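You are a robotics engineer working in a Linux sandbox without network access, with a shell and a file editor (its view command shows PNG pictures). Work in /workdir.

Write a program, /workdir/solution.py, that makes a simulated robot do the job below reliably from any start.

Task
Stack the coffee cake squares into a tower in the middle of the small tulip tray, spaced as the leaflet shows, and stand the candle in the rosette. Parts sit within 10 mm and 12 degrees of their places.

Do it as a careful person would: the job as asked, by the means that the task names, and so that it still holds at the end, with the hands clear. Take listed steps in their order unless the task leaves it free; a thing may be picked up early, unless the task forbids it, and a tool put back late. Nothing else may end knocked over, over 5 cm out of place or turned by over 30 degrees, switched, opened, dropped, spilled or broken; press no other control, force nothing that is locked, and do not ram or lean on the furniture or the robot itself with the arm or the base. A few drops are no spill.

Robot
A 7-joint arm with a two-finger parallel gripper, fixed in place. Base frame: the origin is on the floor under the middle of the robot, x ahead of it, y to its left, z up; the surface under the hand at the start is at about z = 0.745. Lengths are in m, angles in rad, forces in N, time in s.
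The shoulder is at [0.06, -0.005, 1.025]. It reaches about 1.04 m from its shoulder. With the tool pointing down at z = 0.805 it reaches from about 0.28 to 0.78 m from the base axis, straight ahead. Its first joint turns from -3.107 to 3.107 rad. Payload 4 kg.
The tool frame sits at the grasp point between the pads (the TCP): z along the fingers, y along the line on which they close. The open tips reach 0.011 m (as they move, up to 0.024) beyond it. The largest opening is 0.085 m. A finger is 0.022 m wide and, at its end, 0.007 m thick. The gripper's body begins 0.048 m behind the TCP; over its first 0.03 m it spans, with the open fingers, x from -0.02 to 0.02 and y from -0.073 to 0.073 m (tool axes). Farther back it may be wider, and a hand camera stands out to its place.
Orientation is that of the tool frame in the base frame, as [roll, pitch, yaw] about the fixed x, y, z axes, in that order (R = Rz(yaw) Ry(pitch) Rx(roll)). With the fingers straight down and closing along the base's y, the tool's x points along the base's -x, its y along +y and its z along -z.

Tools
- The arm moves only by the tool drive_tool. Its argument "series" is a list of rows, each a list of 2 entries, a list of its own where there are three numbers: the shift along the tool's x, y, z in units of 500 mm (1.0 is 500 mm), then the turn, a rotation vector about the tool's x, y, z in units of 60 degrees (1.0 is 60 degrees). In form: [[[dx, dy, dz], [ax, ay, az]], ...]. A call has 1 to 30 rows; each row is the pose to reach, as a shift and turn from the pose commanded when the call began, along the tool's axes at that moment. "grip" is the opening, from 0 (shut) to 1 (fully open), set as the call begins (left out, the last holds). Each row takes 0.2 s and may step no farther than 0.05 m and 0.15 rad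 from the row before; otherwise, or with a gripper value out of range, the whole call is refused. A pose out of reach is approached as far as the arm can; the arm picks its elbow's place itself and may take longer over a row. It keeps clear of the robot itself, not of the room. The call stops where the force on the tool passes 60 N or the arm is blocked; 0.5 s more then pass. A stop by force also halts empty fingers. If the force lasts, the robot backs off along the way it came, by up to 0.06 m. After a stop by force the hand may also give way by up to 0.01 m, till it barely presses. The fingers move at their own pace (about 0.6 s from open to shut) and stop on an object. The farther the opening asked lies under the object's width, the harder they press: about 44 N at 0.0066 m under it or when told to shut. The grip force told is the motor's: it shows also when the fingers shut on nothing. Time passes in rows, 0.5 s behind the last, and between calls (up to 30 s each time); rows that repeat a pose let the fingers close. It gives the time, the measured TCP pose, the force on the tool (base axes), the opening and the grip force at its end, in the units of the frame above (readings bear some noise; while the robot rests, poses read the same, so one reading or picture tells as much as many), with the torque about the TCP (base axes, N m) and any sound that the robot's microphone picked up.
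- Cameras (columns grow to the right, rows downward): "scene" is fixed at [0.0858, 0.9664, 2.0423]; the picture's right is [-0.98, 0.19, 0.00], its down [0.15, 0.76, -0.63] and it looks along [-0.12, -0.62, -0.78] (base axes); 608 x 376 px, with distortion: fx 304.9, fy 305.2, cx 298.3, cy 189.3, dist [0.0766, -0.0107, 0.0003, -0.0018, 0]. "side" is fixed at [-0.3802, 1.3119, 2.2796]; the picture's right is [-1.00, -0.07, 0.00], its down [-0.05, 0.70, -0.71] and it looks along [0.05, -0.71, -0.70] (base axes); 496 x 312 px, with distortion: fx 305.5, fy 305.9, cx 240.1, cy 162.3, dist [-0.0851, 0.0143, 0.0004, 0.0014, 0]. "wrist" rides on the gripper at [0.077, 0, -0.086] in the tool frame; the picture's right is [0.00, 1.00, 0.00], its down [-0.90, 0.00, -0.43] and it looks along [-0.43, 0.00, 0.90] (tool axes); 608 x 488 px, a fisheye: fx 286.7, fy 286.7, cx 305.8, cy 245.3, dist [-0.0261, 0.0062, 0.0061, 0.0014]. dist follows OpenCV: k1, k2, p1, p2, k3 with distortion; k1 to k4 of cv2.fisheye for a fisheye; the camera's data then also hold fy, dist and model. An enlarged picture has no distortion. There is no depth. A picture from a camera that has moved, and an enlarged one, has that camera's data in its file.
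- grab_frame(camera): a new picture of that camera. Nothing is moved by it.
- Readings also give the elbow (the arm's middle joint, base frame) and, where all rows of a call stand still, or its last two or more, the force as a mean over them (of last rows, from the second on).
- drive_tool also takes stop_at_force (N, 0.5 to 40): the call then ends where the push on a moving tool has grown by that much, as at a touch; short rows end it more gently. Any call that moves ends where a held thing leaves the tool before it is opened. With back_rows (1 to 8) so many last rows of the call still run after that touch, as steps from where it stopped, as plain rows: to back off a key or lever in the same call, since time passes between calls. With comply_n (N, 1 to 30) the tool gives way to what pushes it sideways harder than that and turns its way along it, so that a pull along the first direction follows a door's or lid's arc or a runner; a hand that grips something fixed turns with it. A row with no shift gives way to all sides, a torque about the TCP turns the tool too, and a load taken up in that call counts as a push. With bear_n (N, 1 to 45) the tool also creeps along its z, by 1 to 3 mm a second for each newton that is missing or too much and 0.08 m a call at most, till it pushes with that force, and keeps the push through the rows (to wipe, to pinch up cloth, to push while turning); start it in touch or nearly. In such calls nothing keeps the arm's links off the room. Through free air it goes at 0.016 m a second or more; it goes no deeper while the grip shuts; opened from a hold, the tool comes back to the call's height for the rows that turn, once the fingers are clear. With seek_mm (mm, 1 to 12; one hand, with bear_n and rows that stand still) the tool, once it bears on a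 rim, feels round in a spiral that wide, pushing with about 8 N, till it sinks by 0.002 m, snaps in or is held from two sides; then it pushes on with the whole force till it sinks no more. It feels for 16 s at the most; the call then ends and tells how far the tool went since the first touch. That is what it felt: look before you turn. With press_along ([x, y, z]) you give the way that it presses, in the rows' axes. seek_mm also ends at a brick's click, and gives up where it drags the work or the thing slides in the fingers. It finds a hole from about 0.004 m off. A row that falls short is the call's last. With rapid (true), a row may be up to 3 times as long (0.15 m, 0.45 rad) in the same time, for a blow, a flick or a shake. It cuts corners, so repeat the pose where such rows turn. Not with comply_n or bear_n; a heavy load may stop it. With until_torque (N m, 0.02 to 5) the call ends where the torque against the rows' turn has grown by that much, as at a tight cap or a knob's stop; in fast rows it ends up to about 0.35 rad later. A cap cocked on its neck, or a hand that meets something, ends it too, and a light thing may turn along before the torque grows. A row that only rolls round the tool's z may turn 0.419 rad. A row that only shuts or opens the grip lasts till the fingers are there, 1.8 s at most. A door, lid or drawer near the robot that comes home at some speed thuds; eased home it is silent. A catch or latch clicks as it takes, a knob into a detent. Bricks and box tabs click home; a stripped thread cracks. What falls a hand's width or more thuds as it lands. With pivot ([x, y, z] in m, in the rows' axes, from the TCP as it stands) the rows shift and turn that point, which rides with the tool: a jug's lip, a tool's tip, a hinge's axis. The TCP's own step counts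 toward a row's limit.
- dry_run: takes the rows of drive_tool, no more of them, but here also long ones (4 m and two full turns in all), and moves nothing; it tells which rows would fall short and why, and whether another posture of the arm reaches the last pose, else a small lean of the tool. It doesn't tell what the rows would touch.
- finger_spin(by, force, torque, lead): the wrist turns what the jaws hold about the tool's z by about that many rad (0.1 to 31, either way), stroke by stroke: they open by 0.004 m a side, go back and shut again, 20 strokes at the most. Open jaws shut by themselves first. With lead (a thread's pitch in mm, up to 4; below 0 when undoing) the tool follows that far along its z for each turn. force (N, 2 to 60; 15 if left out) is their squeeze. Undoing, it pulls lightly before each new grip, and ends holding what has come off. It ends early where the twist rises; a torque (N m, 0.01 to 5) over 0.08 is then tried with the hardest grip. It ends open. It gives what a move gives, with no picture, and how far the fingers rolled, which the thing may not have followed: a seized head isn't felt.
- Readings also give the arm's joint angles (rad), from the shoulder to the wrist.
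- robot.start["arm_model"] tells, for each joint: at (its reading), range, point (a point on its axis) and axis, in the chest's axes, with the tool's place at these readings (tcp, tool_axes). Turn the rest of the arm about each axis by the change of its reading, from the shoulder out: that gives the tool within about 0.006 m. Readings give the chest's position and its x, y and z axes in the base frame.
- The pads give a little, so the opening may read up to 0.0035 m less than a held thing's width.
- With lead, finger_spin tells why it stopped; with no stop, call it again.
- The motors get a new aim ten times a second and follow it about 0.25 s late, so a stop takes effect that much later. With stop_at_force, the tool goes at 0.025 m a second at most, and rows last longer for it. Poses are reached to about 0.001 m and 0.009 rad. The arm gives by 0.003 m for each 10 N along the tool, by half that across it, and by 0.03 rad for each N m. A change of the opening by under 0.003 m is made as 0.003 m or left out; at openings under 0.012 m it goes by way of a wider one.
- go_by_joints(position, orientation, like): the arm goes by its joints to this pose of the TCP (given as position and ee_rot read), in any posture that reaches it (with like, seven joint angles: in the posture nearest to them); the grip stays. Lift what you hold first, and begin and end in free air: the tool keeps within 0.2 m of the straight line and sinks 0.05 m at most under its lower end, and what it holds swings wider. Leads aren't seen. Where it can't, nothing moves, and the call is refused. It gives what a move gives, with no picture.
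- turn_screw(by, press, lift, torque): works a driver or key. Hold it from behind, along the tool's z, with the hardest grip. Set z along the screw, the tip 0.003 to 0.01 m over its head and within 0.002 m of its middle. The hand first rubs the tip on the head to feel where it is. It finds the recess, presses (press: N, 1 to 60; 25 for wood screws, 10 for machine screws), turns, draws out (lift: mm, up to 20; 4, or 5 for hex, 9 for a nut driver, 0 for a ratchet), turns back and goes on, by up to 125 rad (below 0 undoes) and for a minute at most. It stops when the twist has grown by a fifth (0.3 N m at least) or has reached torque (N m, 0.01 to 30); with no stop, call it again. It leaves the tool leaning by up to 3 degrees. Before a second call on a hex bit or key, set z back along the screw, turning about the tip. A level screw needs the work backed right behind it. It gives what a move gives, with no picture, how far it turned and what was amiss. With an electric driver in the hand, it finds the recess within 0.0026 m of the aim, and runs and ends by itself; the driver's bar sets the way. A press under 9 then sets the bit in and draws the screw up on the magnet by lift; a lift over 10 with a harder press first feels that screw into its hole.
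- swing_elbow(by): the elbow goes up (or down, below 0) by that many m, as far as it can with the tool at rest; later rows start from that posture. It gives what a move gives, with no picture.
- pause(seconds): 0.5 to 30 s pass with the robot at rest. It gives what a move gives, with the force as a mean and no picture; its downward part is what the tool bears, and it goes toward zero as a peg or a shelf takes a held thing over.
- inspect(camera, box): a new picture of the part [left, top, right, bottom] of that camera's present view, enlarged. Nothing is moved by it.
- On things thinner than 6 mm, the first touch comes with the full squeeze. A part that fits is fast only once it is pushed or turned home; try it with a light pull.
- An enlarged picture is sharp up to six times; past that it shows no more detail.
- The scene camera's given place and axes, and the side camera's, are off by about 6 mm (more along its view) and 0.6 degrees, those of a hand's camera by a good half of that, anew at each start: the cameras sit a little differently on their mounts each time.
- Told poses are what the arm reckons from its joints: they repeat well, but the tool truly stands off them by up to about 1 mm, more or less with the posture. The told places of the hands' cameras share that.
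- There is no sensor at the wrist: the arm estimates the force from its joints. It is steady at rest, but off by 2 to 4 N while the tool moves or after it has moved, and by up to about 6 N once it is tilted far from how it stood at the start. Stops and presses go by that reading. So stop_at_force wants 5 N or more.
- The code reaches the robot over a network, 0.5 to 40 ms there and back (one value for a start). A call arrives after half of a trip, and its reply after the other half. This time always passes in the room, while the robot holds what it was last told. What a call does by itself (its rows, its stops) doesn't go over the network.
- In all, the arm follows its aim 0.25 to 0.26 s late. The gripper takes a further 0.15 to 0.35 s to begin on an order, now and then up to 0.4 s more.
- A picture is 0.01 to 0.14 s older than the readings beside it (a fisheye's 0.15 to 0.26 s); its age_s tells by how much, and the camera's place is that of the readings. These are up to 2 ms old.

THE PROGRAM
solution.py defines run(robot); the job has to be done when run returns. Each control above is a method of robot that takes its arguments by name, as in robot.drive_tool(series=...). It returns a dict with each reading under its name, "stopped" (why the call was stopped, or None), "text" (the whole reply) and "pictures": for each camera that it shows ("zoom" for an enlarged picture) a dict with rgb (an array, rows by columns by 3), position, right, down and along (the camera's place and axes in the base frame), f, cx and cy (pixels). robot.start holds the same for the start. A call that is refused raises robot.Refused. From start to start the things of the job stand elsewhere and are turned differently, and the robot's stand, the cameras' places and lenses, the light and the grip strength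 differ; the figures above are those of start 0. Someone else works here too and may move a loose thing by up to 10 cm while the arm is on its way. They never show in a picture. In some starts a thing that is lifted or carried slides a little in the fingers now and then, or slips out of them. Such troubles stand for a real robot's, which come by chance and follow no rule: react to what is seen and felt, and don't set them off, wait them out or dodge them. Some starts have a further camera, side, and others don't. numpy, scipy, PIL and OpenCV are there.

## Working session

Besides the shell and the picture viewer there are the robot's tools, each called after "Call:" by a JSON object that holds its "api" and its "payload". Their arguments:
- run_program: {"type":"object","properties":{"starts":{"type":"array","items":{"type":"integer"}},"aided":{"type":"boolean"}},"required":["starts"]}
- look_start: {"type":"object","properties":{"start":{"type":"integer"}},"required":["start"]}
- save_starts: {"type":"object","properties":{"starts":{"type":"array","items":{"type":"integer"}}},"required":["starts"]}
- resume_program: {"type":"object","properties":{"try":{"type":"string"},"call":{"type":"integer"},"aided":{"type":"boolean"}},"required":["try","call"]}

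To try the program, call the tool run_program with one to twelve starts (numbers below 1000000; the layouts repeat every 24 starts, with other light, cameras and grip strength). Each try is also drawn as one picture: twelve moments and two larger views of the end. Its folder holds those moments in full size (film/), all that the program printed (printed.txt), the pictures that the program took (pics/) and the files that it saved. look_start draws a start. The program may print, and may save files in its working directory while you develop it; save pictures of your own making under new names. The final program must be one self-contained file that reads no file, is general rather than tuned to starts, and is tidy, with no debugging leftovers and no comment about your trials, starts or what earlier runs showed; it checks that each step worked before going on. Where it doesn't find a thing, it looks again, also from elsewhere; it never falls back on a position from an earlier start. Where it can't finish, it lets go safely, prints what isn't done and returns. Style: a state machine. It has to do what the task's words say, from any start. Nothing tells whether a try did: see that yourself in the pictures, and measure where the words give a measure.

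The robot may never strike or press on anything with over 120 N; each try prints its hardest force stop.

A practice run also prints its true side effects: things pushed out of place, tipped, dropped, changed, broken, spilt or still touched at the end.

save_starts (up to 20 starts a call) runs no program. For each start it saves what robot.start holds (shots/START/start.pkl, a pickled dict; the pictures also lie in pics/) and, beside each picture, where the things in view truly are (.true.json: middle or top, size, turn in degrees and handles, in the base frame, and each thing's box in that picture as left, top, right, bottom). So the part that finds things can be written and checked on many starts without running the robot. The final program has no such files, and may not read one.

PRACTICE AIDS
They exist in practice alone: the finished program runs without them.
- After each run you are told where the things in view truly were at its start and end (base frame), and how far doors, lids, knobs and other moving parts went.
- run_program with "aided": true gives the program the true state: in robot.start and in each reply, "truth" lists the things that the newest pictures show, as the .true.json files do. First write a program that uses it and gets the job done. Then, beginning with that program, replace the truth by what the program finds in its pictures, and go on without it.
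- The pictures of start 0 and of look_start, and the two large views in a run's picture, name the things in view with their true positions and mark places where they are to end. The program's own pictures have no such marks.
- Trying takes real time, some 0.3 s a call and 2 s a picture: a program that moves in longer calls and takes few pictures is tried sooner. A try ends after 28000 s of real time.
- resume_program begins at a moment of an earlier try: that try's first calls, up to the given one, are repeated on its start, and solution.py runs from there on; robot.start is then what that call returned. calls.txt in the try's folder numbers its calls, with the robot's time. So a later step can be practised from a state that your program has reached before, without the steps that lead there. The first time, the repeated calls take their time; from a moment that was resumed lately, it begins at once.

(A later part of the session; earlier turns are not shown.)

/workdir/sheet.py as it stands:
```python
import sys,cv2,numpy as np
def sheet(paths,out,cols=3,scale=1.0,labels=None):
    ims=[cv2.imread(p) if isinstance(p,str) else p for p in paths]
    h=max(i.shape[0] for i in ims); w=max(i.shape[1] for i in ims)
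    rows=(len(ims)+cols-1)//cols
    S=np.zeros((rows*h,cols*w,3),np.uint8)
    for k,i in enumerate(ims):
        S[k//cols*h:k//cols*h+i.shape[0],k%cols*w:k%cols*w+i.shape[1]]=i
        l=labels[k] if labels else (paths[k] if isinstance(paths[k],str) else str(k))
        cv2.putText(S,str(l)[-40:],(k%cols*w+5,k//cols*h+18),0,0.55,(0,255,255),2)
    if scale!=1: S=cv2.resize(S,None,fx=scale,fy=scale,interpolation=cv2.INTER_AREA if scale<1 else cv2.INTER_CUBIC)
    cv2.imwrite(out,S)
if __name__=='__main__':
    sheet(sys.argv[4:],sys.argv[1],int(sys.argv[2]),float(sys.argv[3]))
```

View /workdir/v/a.png

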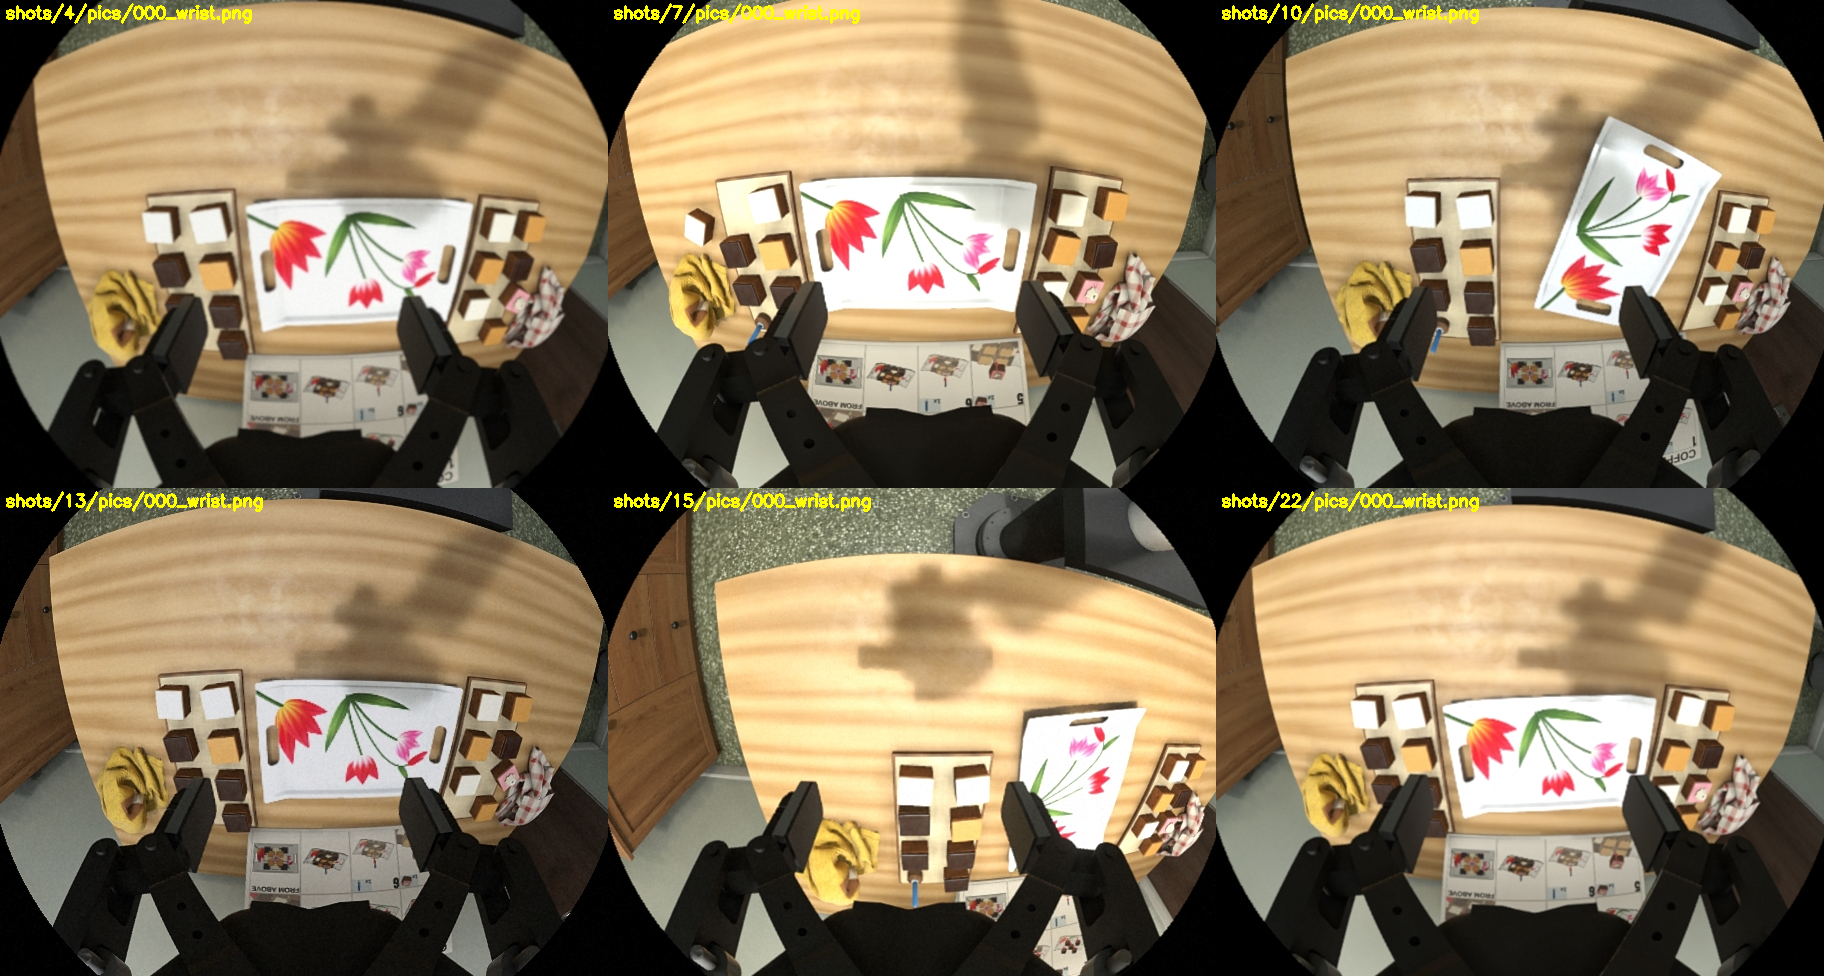

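View /workdir/v/b.png

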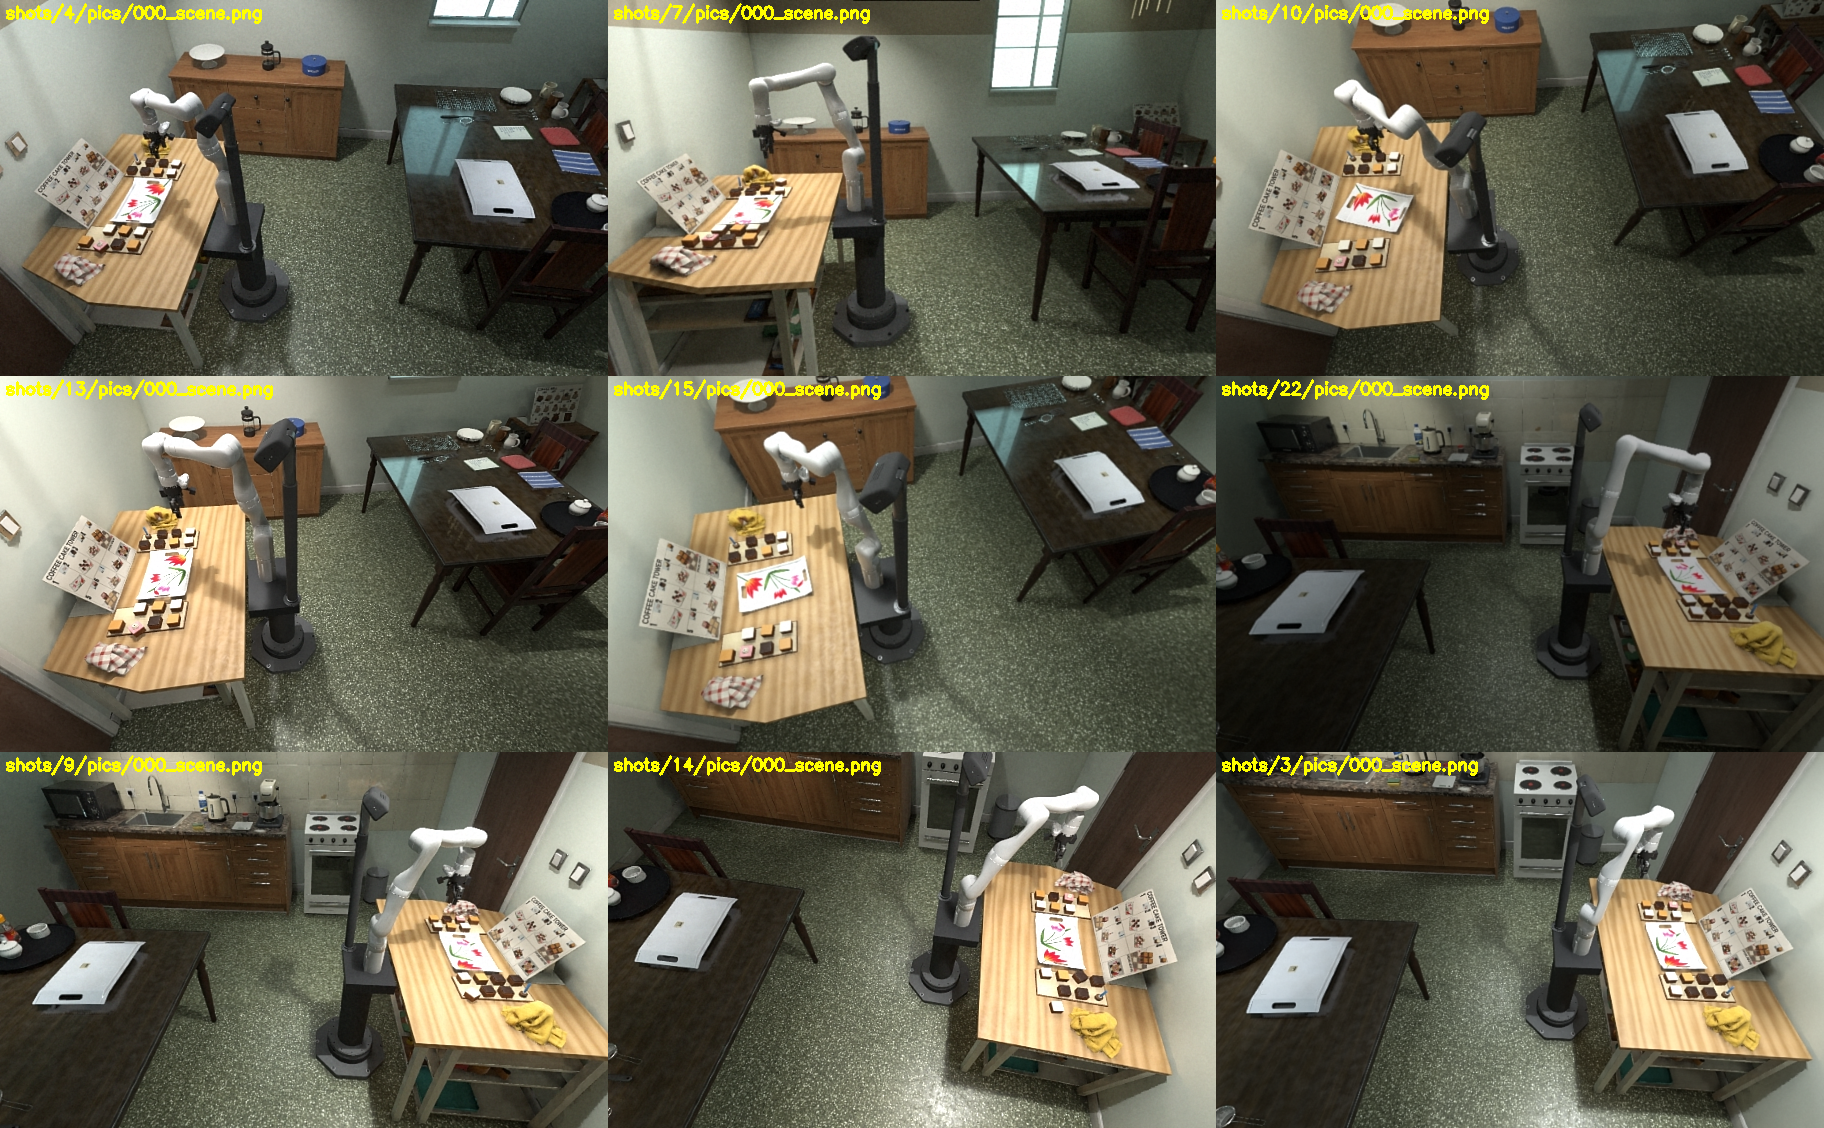

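```bash
cd /workdir; cat > solution.py <<'E'
import numpy as np, cv2, pickle
from scipy.spatial.transform import Rotation as Rot

def down(yaw=0.0, tilt=0.0):
    return (Rot.from_euler('z', yaw) * Rot.from_euler('y', -tilt) * Rot.from_euler('y', np.pi))

class Arm:
    def __init__(s, robot):
        s.r = robot; s.last = robot.start
        s.p = np.array(robot.start['position'], float); s.R = Rot.from_euler('xyz', robot.start['ee_rot'])
    def go(s, p, R, step=0.04, **kw):
        p = np.array(p, float)
        while True:
            d = s.R.inv().apply(p - s.p); a = (s.R.inv() * R).as_rotvec()
            n = max(1, int(np.ceil(max(np.linalg.norm(d) / step, np.linalg.norm(a) / 0.13))))
            m = min(n, 30)
            rows = [[list(d * k / n / 0.5), list(a * k / n / (np.pi / 3))] for k in range(1, m + 1)]
            s.last = s.r.drive_tool(series=rows, **kw)
            s.p = s.p + s.R.apply(d * m / n); s.R = s.R * Rot.from_rotvec(a * m / n)
            if m == n: break
        print(s.last['text'], list(s.last['pictures']))
        return s.last

def run(robot):
    a = Arm(robot)
    print(robot.start.get('truth'))
    r = robot.inspect(camera='scene', box=[30, 140, 140, 250]); print(r['text'])
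    a.go([0.62, -0.06, 1.05], down(0, 0.7))
    r = robot.grab_frame(camera='wrist'); print(r['text'])
    r = robot.inspect(camera='wrist', box=[150, 50, 460, 300]); print(r['text'], {k:v for k,v in r['pictures']['zoom'].items() if k!='rgb'})
    a.go([0.66, -0.06, 1.12], down(0, 0.9))
    r = robot.grab_frame(camera='wrist'); print(r['text'])
    r = robot.inspect(camera='wrist', box=[150, 50, 460, 300]); print(r['text'])
E
```

```text
(no output)
```

Call:
{"api": "run_program", "payload": {"starts": [0], "aided": true}}

```text
start 0: the program ran to its end; ended at 3 s after 7 calls; force stops 0; side effects: none; picture: runs/004_start0/film.png
truly, at the start (base frame, m): small tulip tray middle [0.587, -0.058, 0.761], turned -89.0 degrees; chocolate-topped cake square middle [0.655, -0.284, 0.773], turned -88.0 degrees; white-iced cake square middle [0.495, -0.366, 0.773], turned -94.0 degrees; white-iced cake square middle [0.655, 0.164, 0.773], turned -91.0 degrees; white-iced cake square middle [0.495, -0.284, 0.773], turned -83.0 degrees; chocolate-topped cake square middle [0.575, -0.366, 0.773], turned -84.0 degrees; chocolate-topped cake square middle [0.735, -0.284, 0.773], turned -85.0 degrees; white-iced cake square middle [0.495, 0.164, 0.773], turned -92.0 degrees; chocolate-topped cake square middle [0.575, 0.246, 0.773], turned -90.0 degrees; chocolate-topped cake square middle [0.655, -0.366, 0.773], turned -88.0 degrees; coffee-iced cake square middle [0.575, 0.164, 0.773], turned -96.0 degrees; coffee-iced cake square middle [0.495, 0.246, 0.773], turned -89.0 degrees; coffee-iced cake square middle [0.735, 0.246, 0.773], turned -93.0 degrees; coffee-iced cake square middle [0.575, -0.284, 0.773], turned -85.0 degrees; rosette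 cake square middle [0.655, 0.246, 0.78], turned -96.0 degrees; birthday candle middle [0.735, -0.366, 0.798], turned -90.0 degrees
truly, at the end (base frame, m): small tulip tray middle [0.587, -0.058, 0.761], turned -89.0 degrees; chocolate-topped cake square middle [0.655, -0.284, 0.773], turned -88.0 degrees; white-iced cake square middle [0.495, -0.366, 0.773], turned -94.0 degrees; white-iced cake square middle [0.655, 0.164, 0.773], turned -91.0 degrees; white-iced cake square middle [0.495, -0.284, 0.773], turned -83.0 degrees; chocolate-topped cake square middle [0.575, -0.366, 0.773], turned -84.0 degrees; chocolate-topped cake square middle [0.735, -0.284, 0.773], turned -85.0 degrees; white-iced cake square middle [0.495, 0.164, 0.773], turned -92.0 degrees; chocolate-topped cake square middle [0.575, 0.246, 0.773], turned -90.0 degrees; chocolate-topped cake square middle [0.655, -0.366, 0.773], turned -88.0 degrees; coffee-iced cake square middle [0.575, 0.164, 0.773], turned -96.0 degrees; coffee-iced cake square middle [0.495, 0.246, 0.773], turned -89.0 degrees; coffee-iced cake square middle [0.735, 0.246, 0.773], turned -93.0 degrees; coffee-iced cake square middle [0.575, -0.284, 0.773], turned -85.0 degrees; rosette cake square middle [0.655, 0.246, 0.78], turned -96.0 degrees; birthday candle middle [0.735, -0.366, 0.798], turned -90.0 degrees
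t_top_z': [0.755, 0.791]}, {'name': 'chocolate-topped cake square', 'centre': [0.575, 0.246, 0.773], 'size': [0.048, 0.048, 0.036], 'yaw': -90.0, 'tilt': 0, 'foot_top_z': [0.755, 0.791]}, {'name': 'chocolate-topped cake square', 'centre': [0.655, -0.366, 0.773], 'size': [0.048, 0.048, 0.036], 'yaw': -88.0, 'tilt': 0, 'foot_top_z': [0.755, 0.791]}, {'name': 'coffee-iced cake square', 'centre': [0.575, 0.164, 0.773], 'size': [0.048, 0.048, 0.036], 'yaw': -96.0, 'tilt': 0, 'foot_top_z': [0.755, 0.791]}, {'name': 'coffee-iced cake square', 'centre': [0.495, 0.246, 0.773], 'size': [0.048, 0.048, 0.036], 'yaw': -89.0, 'tilt': 0, 'foot_top_z': [0.755, 0.791]}, {'name': 'coffee-iced cake square', 'centre': [0.735, 0.246, 0.773], 'size': [0.048, 0.048, 0.036], 'yaw': -93.0, 'tilt': 0, 'foot_top_z': [0.755, 0.791]}, {'name': 'coffee-iced cake square', 'centre': [0.575, -0.284, 0.773], 'size': [0.048, 0.048, 0.036], 'yaw': -85.0, 'tilt': 0, 'foot_top_z': [0.755, 0.791]}, {'name': 'rosette cake square', 'centre': [0.655, 0.246, 0.78], 'size': [0.048, 0.048, 0.05], 'yaw': -96.0, 'tilt': 0, 'foot_top_z': [0.755, 0.805]}, {'name': 'birthday candle', 'centre': [0.735, -0.366, 0.798], 'size': [0.014, 0.014, 0.079], 'yaw': -90.0, 'tilt': 0, 'foot_top_z': [0.758, 0.837]}]
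3.51 times; it has an f, cx and cy of its own
time: 1.9
position: [0.6204, -0.0598, 1.0499]
ee_rot: [-3.135, 0.7, -3.14]
wrist_force: [0.4, 2.7, 2.5]
moment: [-0.3, 0.41, -0.4]
width: 0.0851
finger_force: 0.1
joint angles: [0.229, 0.22, 0.476, 1.866, -0.548, 0.44, -2.519]
elbow: [0.1539, 0.0151, 1.435]
joints allow a turn about the tool's z of: [1.047, -6.283]
chest position: [0.0, -0.0, 1.0248]
chest axes: [[1.0, 0.0, 0.0], [0.0, 1.0, 0.0], [0.0, 0.0, 1.0]] []
taken
1.41 times; it has an f, cx and cy of its own {'position': array([ 0.5061, -0.0591,  1.0659]), 'right': array([ 0.0023,  1.    , -0.0051]), 'down': array([0.4135, 0.0037, 0.9106]), 'along': array([ 0.9106, -0.0043, -0.4135]), 'f': 403.3, 'cx': 305.8, 'cy': 451.9, 'age_s': 0.25}
time: 3.1
position: [0.6597, -0.0598, 1.1197]
ee_rot: [3.138, 0.899, 3.136]
wrist_force: [0.7, 3.2, 1.6]
moment: [-0.38, 0.39, -0.64]
width: 0.0851
finger_force: 0.1
joint angles: [0.161, 0.178, 0.393, 1.817, -0.709, 0.34, -2.377]
elbow: [0.137, 0.007, 1.4379]
joints allow a turn about the tool's z of: [0.873, -6.283]
chest position: [0.0, -0.0, 1.0248]
chest axes: [[1.0, 0.0, 0.0], [0.0, 1.0, 0.0], [0.0, 0.0, 1.0]] []
taken
1.41 times; it has an f, cx and cy of its own
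```

```bash
cd /workdir; ls -R runs/004_start0; cat runs/004_start0/calls.txt; cd runs/004_start0/pics; python3 -c "
import cv2,glob
for f in sorted(glob.glob('*.png')): print(f,cv2.imread(f).shape)"
```

```text
runs/004_start0:
calls.txt
film
film.png
pics
printed.txt
solution.py

runs/004_start0/film:
00_0s.png
01_0s.png
02_0s.png
03_0s.png
04_0s.png
05_0s.png
06_3s.png
07_3s.png
08_3s.png
09_3s.png
10_3s.png
11_3s.png

runs/004_start0/pics:
000_scene.json
000_scene.png
000_side.json
000_side.png
000_wrist.json
000_wrist.png
001_zoom.json
001_zoom.png
003_wrist.json
003_wrist.png
004_zoom.json
004_zoom.png
006_wrist.json
006_wrist.png
007_zoom.json
007_zoom.png
1 0.0 s inspect
2 1.9 s drive_tool
3 1.9 s grab_frame
4 2.0 s inspect
5 3.1 s drive_tool
6 3.1 s grab_frame
7 3.1 s inspect
000_scene.png (376, 608, 3)
000_side.png (312, 496, 3)
000_wrist.png (488, 608, 3)
001_zoom.png (378, 608, 3)
003_wrist.png (488, 608, 3)
004_zoom.png (608, 608, 3)
006_wrist.png (488, 608, 3)
007_zoom.png (608, 608, 3)
```

View /workdir/runs/004_start0/film.png

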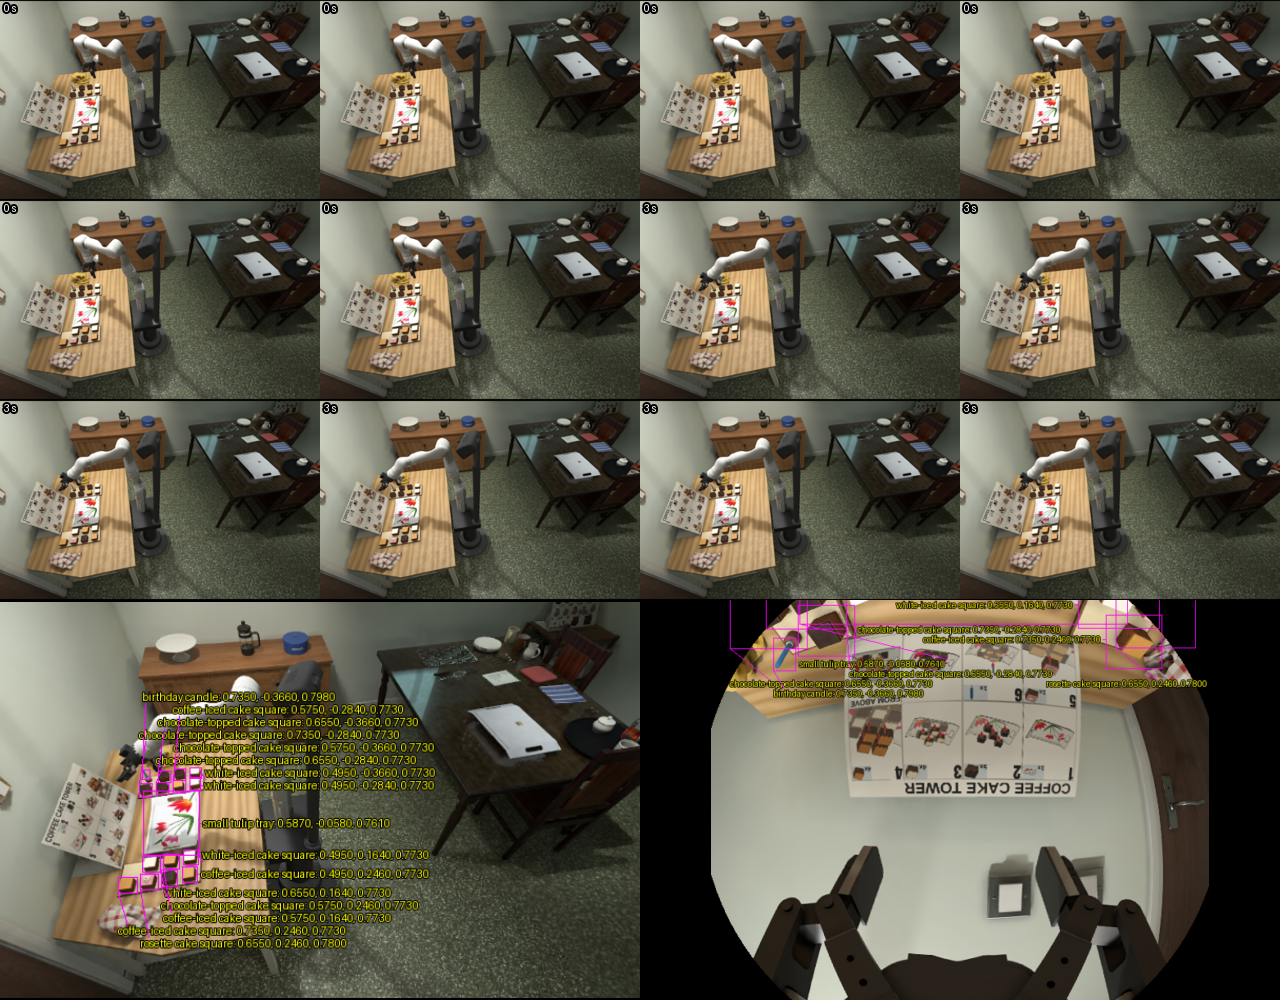

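```bash
cd /workdir; python3 -c "
import cv2
from sheet import sheet
a=[cv2.rotate(cv2.imread('runs/004_start0/pics/'+f),cv2.ROTATE_180) for f in ('004_zoom.png','003_wrist.png')]
sheet(a,'v/a.png',2,1.5)"
```

```text
(no output)
```

View /workdir/v/a.png

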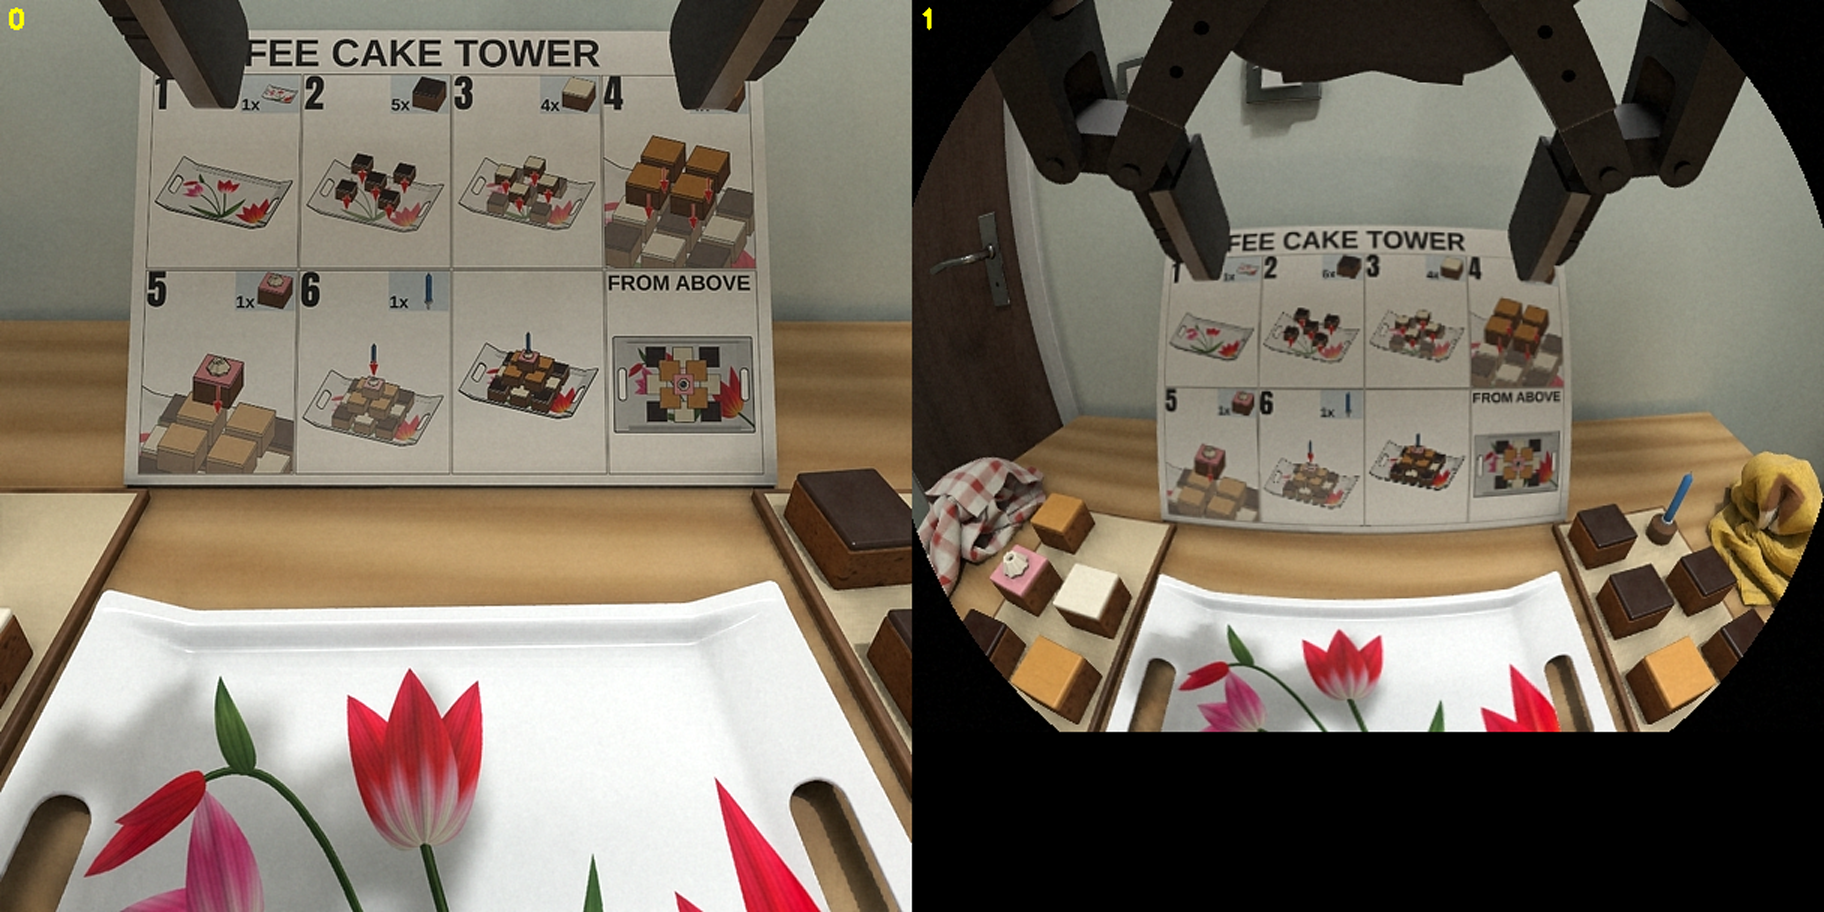

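```bash
cd /workdir; python3 - <<'E'
s=open('solution.py').read()
s=s[:s.index('def run')]+'''
def proj(pic, P):
    d=np.array(P)-pic['position']; v=np.array([d@pic['right'],d@pic['down'],d@pic['along']])
    r=np.hypot(v[0],v[1]); th=np.arctan2(r,v[2]); k=pic['dist']
    td=th*(1+k[0]*th**2+k[1]*th**4+k[2]*th**6+k[3]*th**8)
    return np.array([pic['cx']+pic['f']*td*v[0]/r, pic['cy']+pic['fy']*td*v[1]/r])
def zoom(robot,P,h):
    pic=robot.grab_frame(camera='wrist')['pictures']['wrist']
    u,v=proj(pic,P)
    r=robot.inspect(camera='wrist', box=[int(u-h),int(v-h),int(u+h),int(v+h)]); print(r['text'])
def run(robot):
    a = Arm(robot)
    a.go([0.62, -0.06, 1.05], down(0, 0.7))
    for box in ([160,125,250,215],[240,125,330,215],[290,215,380,305],[230,215,320,305],[160,215,250,305],[360,125,450,215]):
        r = robot.inspect(camera='wrist', box=box); print(r['text'])
    a.go([0.78, -0.19, 0.97], down(0, 0.3))
    r = robot.grab_frame(camera='wrist'); print(r['text'])
    r = robot.inspect(camera='wrist', box=[200,100,410,310]); print(r['text'])
    a.go([0.70, -0.366, 0.93], down(0, 0.3))
    zoom(robot,[0.735,-0.366,0.79],70)
    a.go([0.70, -0.366, 0.95], down(0, 0.0))
    a.go([0.735, -0.366, 0.87], down(0, 0.0))
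    zoom(robot,[0.735,-0.366,0.79],70)
    a.go([0.70, -0.366, 0.95], down(0, 0.0))
    a.go([0.655, 0.246, 0.95], down(0, 0.0))
    a.go([0.655, 0.246, 0.85], down(0, 0.0))
    zoom(robot,[0.655,0.246,0.79],70)
    a.go([0.732, 0.246, 0.86], down(0, 0.0))
    zoom(robot,[0.655,0.246,0.79],70)
    a.go([0.63, 0.246, 0.90], down(0, 0.6))
    zoom(robot,[0.655,0.246,0.79],70)
'''
open('solution.py','w').write(s)
E
```

```text
(no output)
```

Call:
{"api": "run_program", "payload": {"starts": [0]}}

```text
start 0: the program ran to its end; ended at 21 s after 28 calls; force stops 0; side effects: none; picture: runs/005_start0/film.png
truly, at the start (base frame, m): small tulip tray middle [0.587, -0.058, 0.761], turned -89.0 degrees; chocolate-topped cake square middle [0.655, -0.284, 0.773], turned -88.0 degrees; white-iced cake square middle [0.495, -0.366, 0.773], turned -94.0 degrees; white-iced cake square middle [0.655, 0.164, 0.773], turned -91.0 degrees; white-iced cake square middle [0.495, -0.284, 0.773], turned -83.0 degrees; chocolate-topped cake square middle [0.575, -0.366, 0.773], turned -84.0 degrees; chocolate-topped cake square middle [0.735, -0.284, 0.773], turned -85.0 degrees; white-iced cake square middle [0.495, 0.164, 0.773], turned -92.0 degrees; chocolate-topped cake square middle [0.575, 0.246, 0.773], turned -90.0 degrees; chocolate-topped cake square middle [0.655, -0.366, 0.773], turned -88.0 degrees; coffee-iced cake square middle [0.575, 0.164, 0.773], turned -96.0 degrees; coffee-iced cake square middle [0.495, 0.246, 0.773], turned -89.0 degrees; coffee-iced cake square middle [0.735, 0.246, 0.773], turned -93.0 degrees; coffee-iced cake square middle [0.575, -0.284, 0.773], turned -85.0 degrees; rosette cake square middle [0.655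, 0.246, 0.78], turned -96.0 degrees; birthday candle middle [0.735, -0.366, 0.798], turned -90.0 degrees
truly, at the end (base frame, m): small tulip tray middle [0.587, -0.058, 0.761], turned -89.0 degrees; chocolate-topped cake square middle [0.655, -0.284, 0.773], turned -88.0 degrees; white-iced cake square middle [0.495, -0.366, 0.773], turned -94.0 degrees; white-iced cake square middle [0.655, 0.164, 0.773], turned -91.0 degrees; white-iced cake square middle [0.495, -0.284, 0.773], turned -83.0 degrees; chocolate-topped cake square middle [0.575, -0.366, 0.773], turned -84.0 degrees; chocolate-topped cake square middle [0.735, -0.284, 0.773], turned -85.0 degrees; white-iced cake square middle [0.495, 0.164, 0.773], turned -92.0 degrees; chocolate-topped cake square middle [0.575, 0.246, 0.773], turned -90.0 degrees; chocolate-topped cake square middle [0.655, -0.366, 0.773], turned -88.0 degrees; coffee-iced cake square middle [0.575, 0.164, 0.773], turned -96.0 degrees; coffee-iced cake square middle [0.495, 0.246, 0.773], turned -89.0 degrees; coffee-iced cake square middle [0.735, 0.246, 0.773], turned -93.0 degrees; coffee-iced cake square middle [0.575, -0.284, 0.773], turned -85.0 degrees; rosette cake square middle [0.655, 0.246, 0.78], turned -96.0 degrees; birthday candle middle [0.735, -0.366, 0.798], turned -90.0 degrees
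 and 0.0 rad)
joints allow a turn about the tool's z of: [0.349, -5.585]
chest position: [0.0, -0.0, 1.0248]
chest axes: [[1.0, 0.0, 0.0], [0.0, 1.0, 0.0], [0.0, 0.0, 1.0]] []
4.09 times; it has an f, cx and cy of its own
time: 12.1
position: [0.6664, -0.3625, 0.9896]
ee_rot: [-3.131, 0.135, -3.14]
wrist_force: [0.0, 1.5, -0.2]
moment: [-0.1, 0.03, 0.07]
width: 0.0851
finger_force: 0.1
joint angles: [-0.421, 1.058, 0.878, 0.4, -0.846, 1.7, -2.421]
elbow: [0.3942, -0.158, 1.2272]
joints allow a turn about the tool's z of: [0.524, -5.585]
chest position: [0.0001, -0.0, 1.0248]
chest axes: [[1.0, 0.0, -0.0001], [0.0, 1.0, 0.0], [0.0001, 0.0, 1.0]] []
time: 15.8
position: [0.6215, 0.2489, 0.9795]
ee_rot: [-3.128, 0.136, -3.141]
wrist_force: [0.2, 0.4, 0.3]
moment: [-0.19, 0.14, 0.02]
width: 0.0851
finger_force: 0.2
joint angles: [0.953, 0.934, 1.285, 1.101, -0.88, 1.501, -3.065]
elbow: [0.266, 0.2729, 1.2699]
joints allow a turn about the tool's z of: [0.0, -6.283]
chest position: [0.0, -0.0, 1.0248]
chest axes: [[1.0, 0.0001, 0.0], [-0.0001, 1.0, 0.0], [0.0, 0.0, 1.0]] []
time: 17.1
position: [0.6348, 0.248, 0.8795]
ee_rot: [-3.131, 0.135, -3.14]
wrist_force: [0.1, 1.9, -0.2]
moment: [-0.14, -0.02, -0.19]
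width: 0.0851
finger_force: 0.0
joint angles: [0.941, 1.054, 1.215, 1.218, -0.972, 1.323, -2.993]
elbow: [0.285, 0.293, 1.2271]
joints allow a turn about the tool's z of: [0.175, -6.283]
chest position: [0.0, -0.0, 1.0248]
chest axes: [[1.0, 0.0, 0.0], [0.0, 1.0, 0.0], [0.0, 0.0, 1.0]] []
4.15 times; it has an f, cx and cy of its own
time: 19.0
position: [0.7087, 0.2488, 0.8991]
ee_rot: [-3.128, 0.135, -3.133]
wrist_force: [-0.9, 1.4, 1.4]
moment: [-0.17, 0.03, -0.29]
width: 0.0851
finger_force: 0.0
joint angles: [0.764, 1.309, 1.698, 0.805, -1.461, 1.707, -3.061]
elbow: [0.3629, 0.2731, 1.128]
joints allow a turn about the tool's z of: [0.0, -6.109]
chest position: [0.0, -0.0, 1.0248]
chest axes: [[1.0, 0.0, 0.0], [0.0, 1.0, 0.0], [0.0, 0.0, 1.0]] []
3.40 times; it has an f, cx and cy of its own
time: 21.4
position: [0.6045, 0.2486, 0.9256]
ee_rot: [-3.129, 0.738, -3.138]
wrist_force: [0.9, 2.2, 1.6]
moment: [-0.3, 0.49, -0.25]
width: 0.0851
finger_force: 0.1
joint angles: [1.415, 1.443, 1.925, 1.918, -1.705, 1.22, -2.567]
elbow: [0.138, 0.4111, 1.072]
joints allow a turn about the tool's z of: [0.524, -5.934]
chest position: [0.0, -0.0, 1.0248]
chest axes: [[1.0, 0.0, 0.0], [0.0, 1.0, 0.0], [0.0, 0.0, 1.0]] []
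3.59 times; it has an f, cx and cy of its own
```

```bash
cd /workdir; grep -v chest runs/005_start0/printed.txt | head -70; ls runs/005_start0/pics/*.png; python3 -c "
import cv2,glob
from sheet import sheet
f=sorted(glob.glob('runs/005_start0/pics/*zoom.png'))
a=[cv2.rotate(cv2.imread(x),cv2.ROTATE_180) for x in f]
sheet(a[:6],'v/a.png',3,1,f[:6]);sheet(a[6:],'v/b.png',3,1,f[6:])"
```

```text
time: 1.9
position: [0.6204, -0.0594, 1.0496]
ee_rot: [-3.137, 0.698, -3.142]
wrist_force: [0.4, 2.7, 2.1]
moment: [-0.3, 0.37, -0.4]
width: 0.0851
finger_force: 0.1
joint angles: [0.227, 0.222, 0.475, 1.864, -0.548, 0.443, -2.519]
elbow: [0.1539, 0.0151, 1.435]
joints allow a turn about the tool's z of: [1.047, -6.283]
5.20 times; it has an f, cx and cy of its own
6.03 times; it has an f, cx and cy of its own
6.52 times; it has an f, cx and cy of its own
6.50 times; it has an f, cx and cy of its own
5.66 times; it has an f, cx and cy of its own
5.24 times; it has an f, cx and cy of its own
time: 3.9
position: [0.7794, -0.1906, 0.9696]
ee_rot: [-3.14, 0.297, 3.138]
wrist_force: [0.8, 2.7, -0.5]
moment: [-0.32, 0.22, -0.21]
width: 0.0851
finger_force: 0.1
joint angles: [-0.148, 0.967, 0.524, 0.648, -0.555, 1.326, -2.676]
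elbow: [0.404, -0.057, 1.2609]
joints allow a turn about the tool's z of: [0.349, -6.109]
taken
2.48 times; it has an f, cx and cy of its own
time: 6.2
position: [0.7002, -0.3649, 0.9312]
ee_rot: [-3.14, 0.302, 3.14]
wrist_force: [-0.3, 2.4, 1.4]
moment: [-0.39, 0.03, -0.25]
width: 0.0851
finger_force: 0.0
joint angles: [-0.44, 0.981, 0.469, 0.737, -0.599, 1.265, -2.353]
elbow: [0.375, -0.1551, 1.2561]
joints allow a turn about the tool's z of: [0.698, -5.76]
3.99 times; it has an f, cx and cy of its own
time: 8.7
position: [0.6986, -0.3655, 0.9409]
ee_rot: [-3.138, 0.131, -3.14]
wrist_force: [-0.4, 2.9, 0.3]
moment: [-0.28, -0.06, -0.25]
width: 0.0851
finger_force: 0.1
joint angles: [-0.525, 1.229, 0.71, 0.068, -0.766, 1.747, -2.585]
elbow: [0.4011, -0.2051, 1.162]
out of reach, approached as far as the arm can: row 3 (row 3: joint 4 at its end (1 is at the shoulder); short by 0.009 m and 0.122 rad)
joints allow a turn about the tool's z of: [0.524, -5.585]
time: 10.8
position: [0.7119, -0.3634, 0.9152]
ee_rot: [-3.13, 0.135, -3.14]
wrist_force: [-0.2, 1.6, 0.9]
moment: [-0.22, 0.06, -0.28]
width: 0.0851
finger_force: 0.0
joint angles: [-0.517, 1.278, 0.867, 0.031, -0.92, 1.721, -2.613]
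elbow: [0.4079, -0.2068, 1.1421]
out of reach, approached as far as the arm can: row 2 (row 2: joint 4 at its end (1 is at the shoulder); short by 0.03 m and 0.0 rad)
joints allow a turn about the tool's z of: [0.349, -5.585]
4.09 times; it has an f, cx and cy of its own
time: 12.1
position: [0.6664, -0.3625, 0.9896]
ee_rot: [-3.131, 0.135, -3.14]
wrist_force: [0.0, 1.5, -0.2]
moment: [-0.1, 0.03, 0.07]
width: 0.0851
finger_force: 0.1
joint angles: [-0.421, 1.058, 0.878, 0.4, -0.846, 1.7, -2.421]
runs/005_start0/pics/000_scene.png
runs/005_start0/pics/000_side.png
runs/005_start0/pics/000_wrist.png
runs/005_start0/pics/002_zoom.png
runs/005_start0/pics/003_zoom.png
runs/005_start0/pics/004_zoom.png
runs/005_start0/pics/005_zoom.png
runs/005_start0/pics/006_zoom.png
runs/005_start0/pics/007_zoom.png
runs/005_start0/pics/009_wrist.png
runs/005_start0/pics/010_zoom.png
runs/005_start0/pics/013_wrist.png
runs/005_start0/pics/014_zoom.png
runs/005_start0/pics/017_wrist.png
runs/005_start0/pics/018_zoom.png
runs/005_start0/pics/024_wrist.png
runs/005_start0/pics/025_zoom.png
runs/005_start0/pics/027_wrist.png
runs/005_start0/pics/028_zoom.png
runs/005_start0/pics/030_wrist.png
runs/005_start0/pics/031_zoom.png
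```

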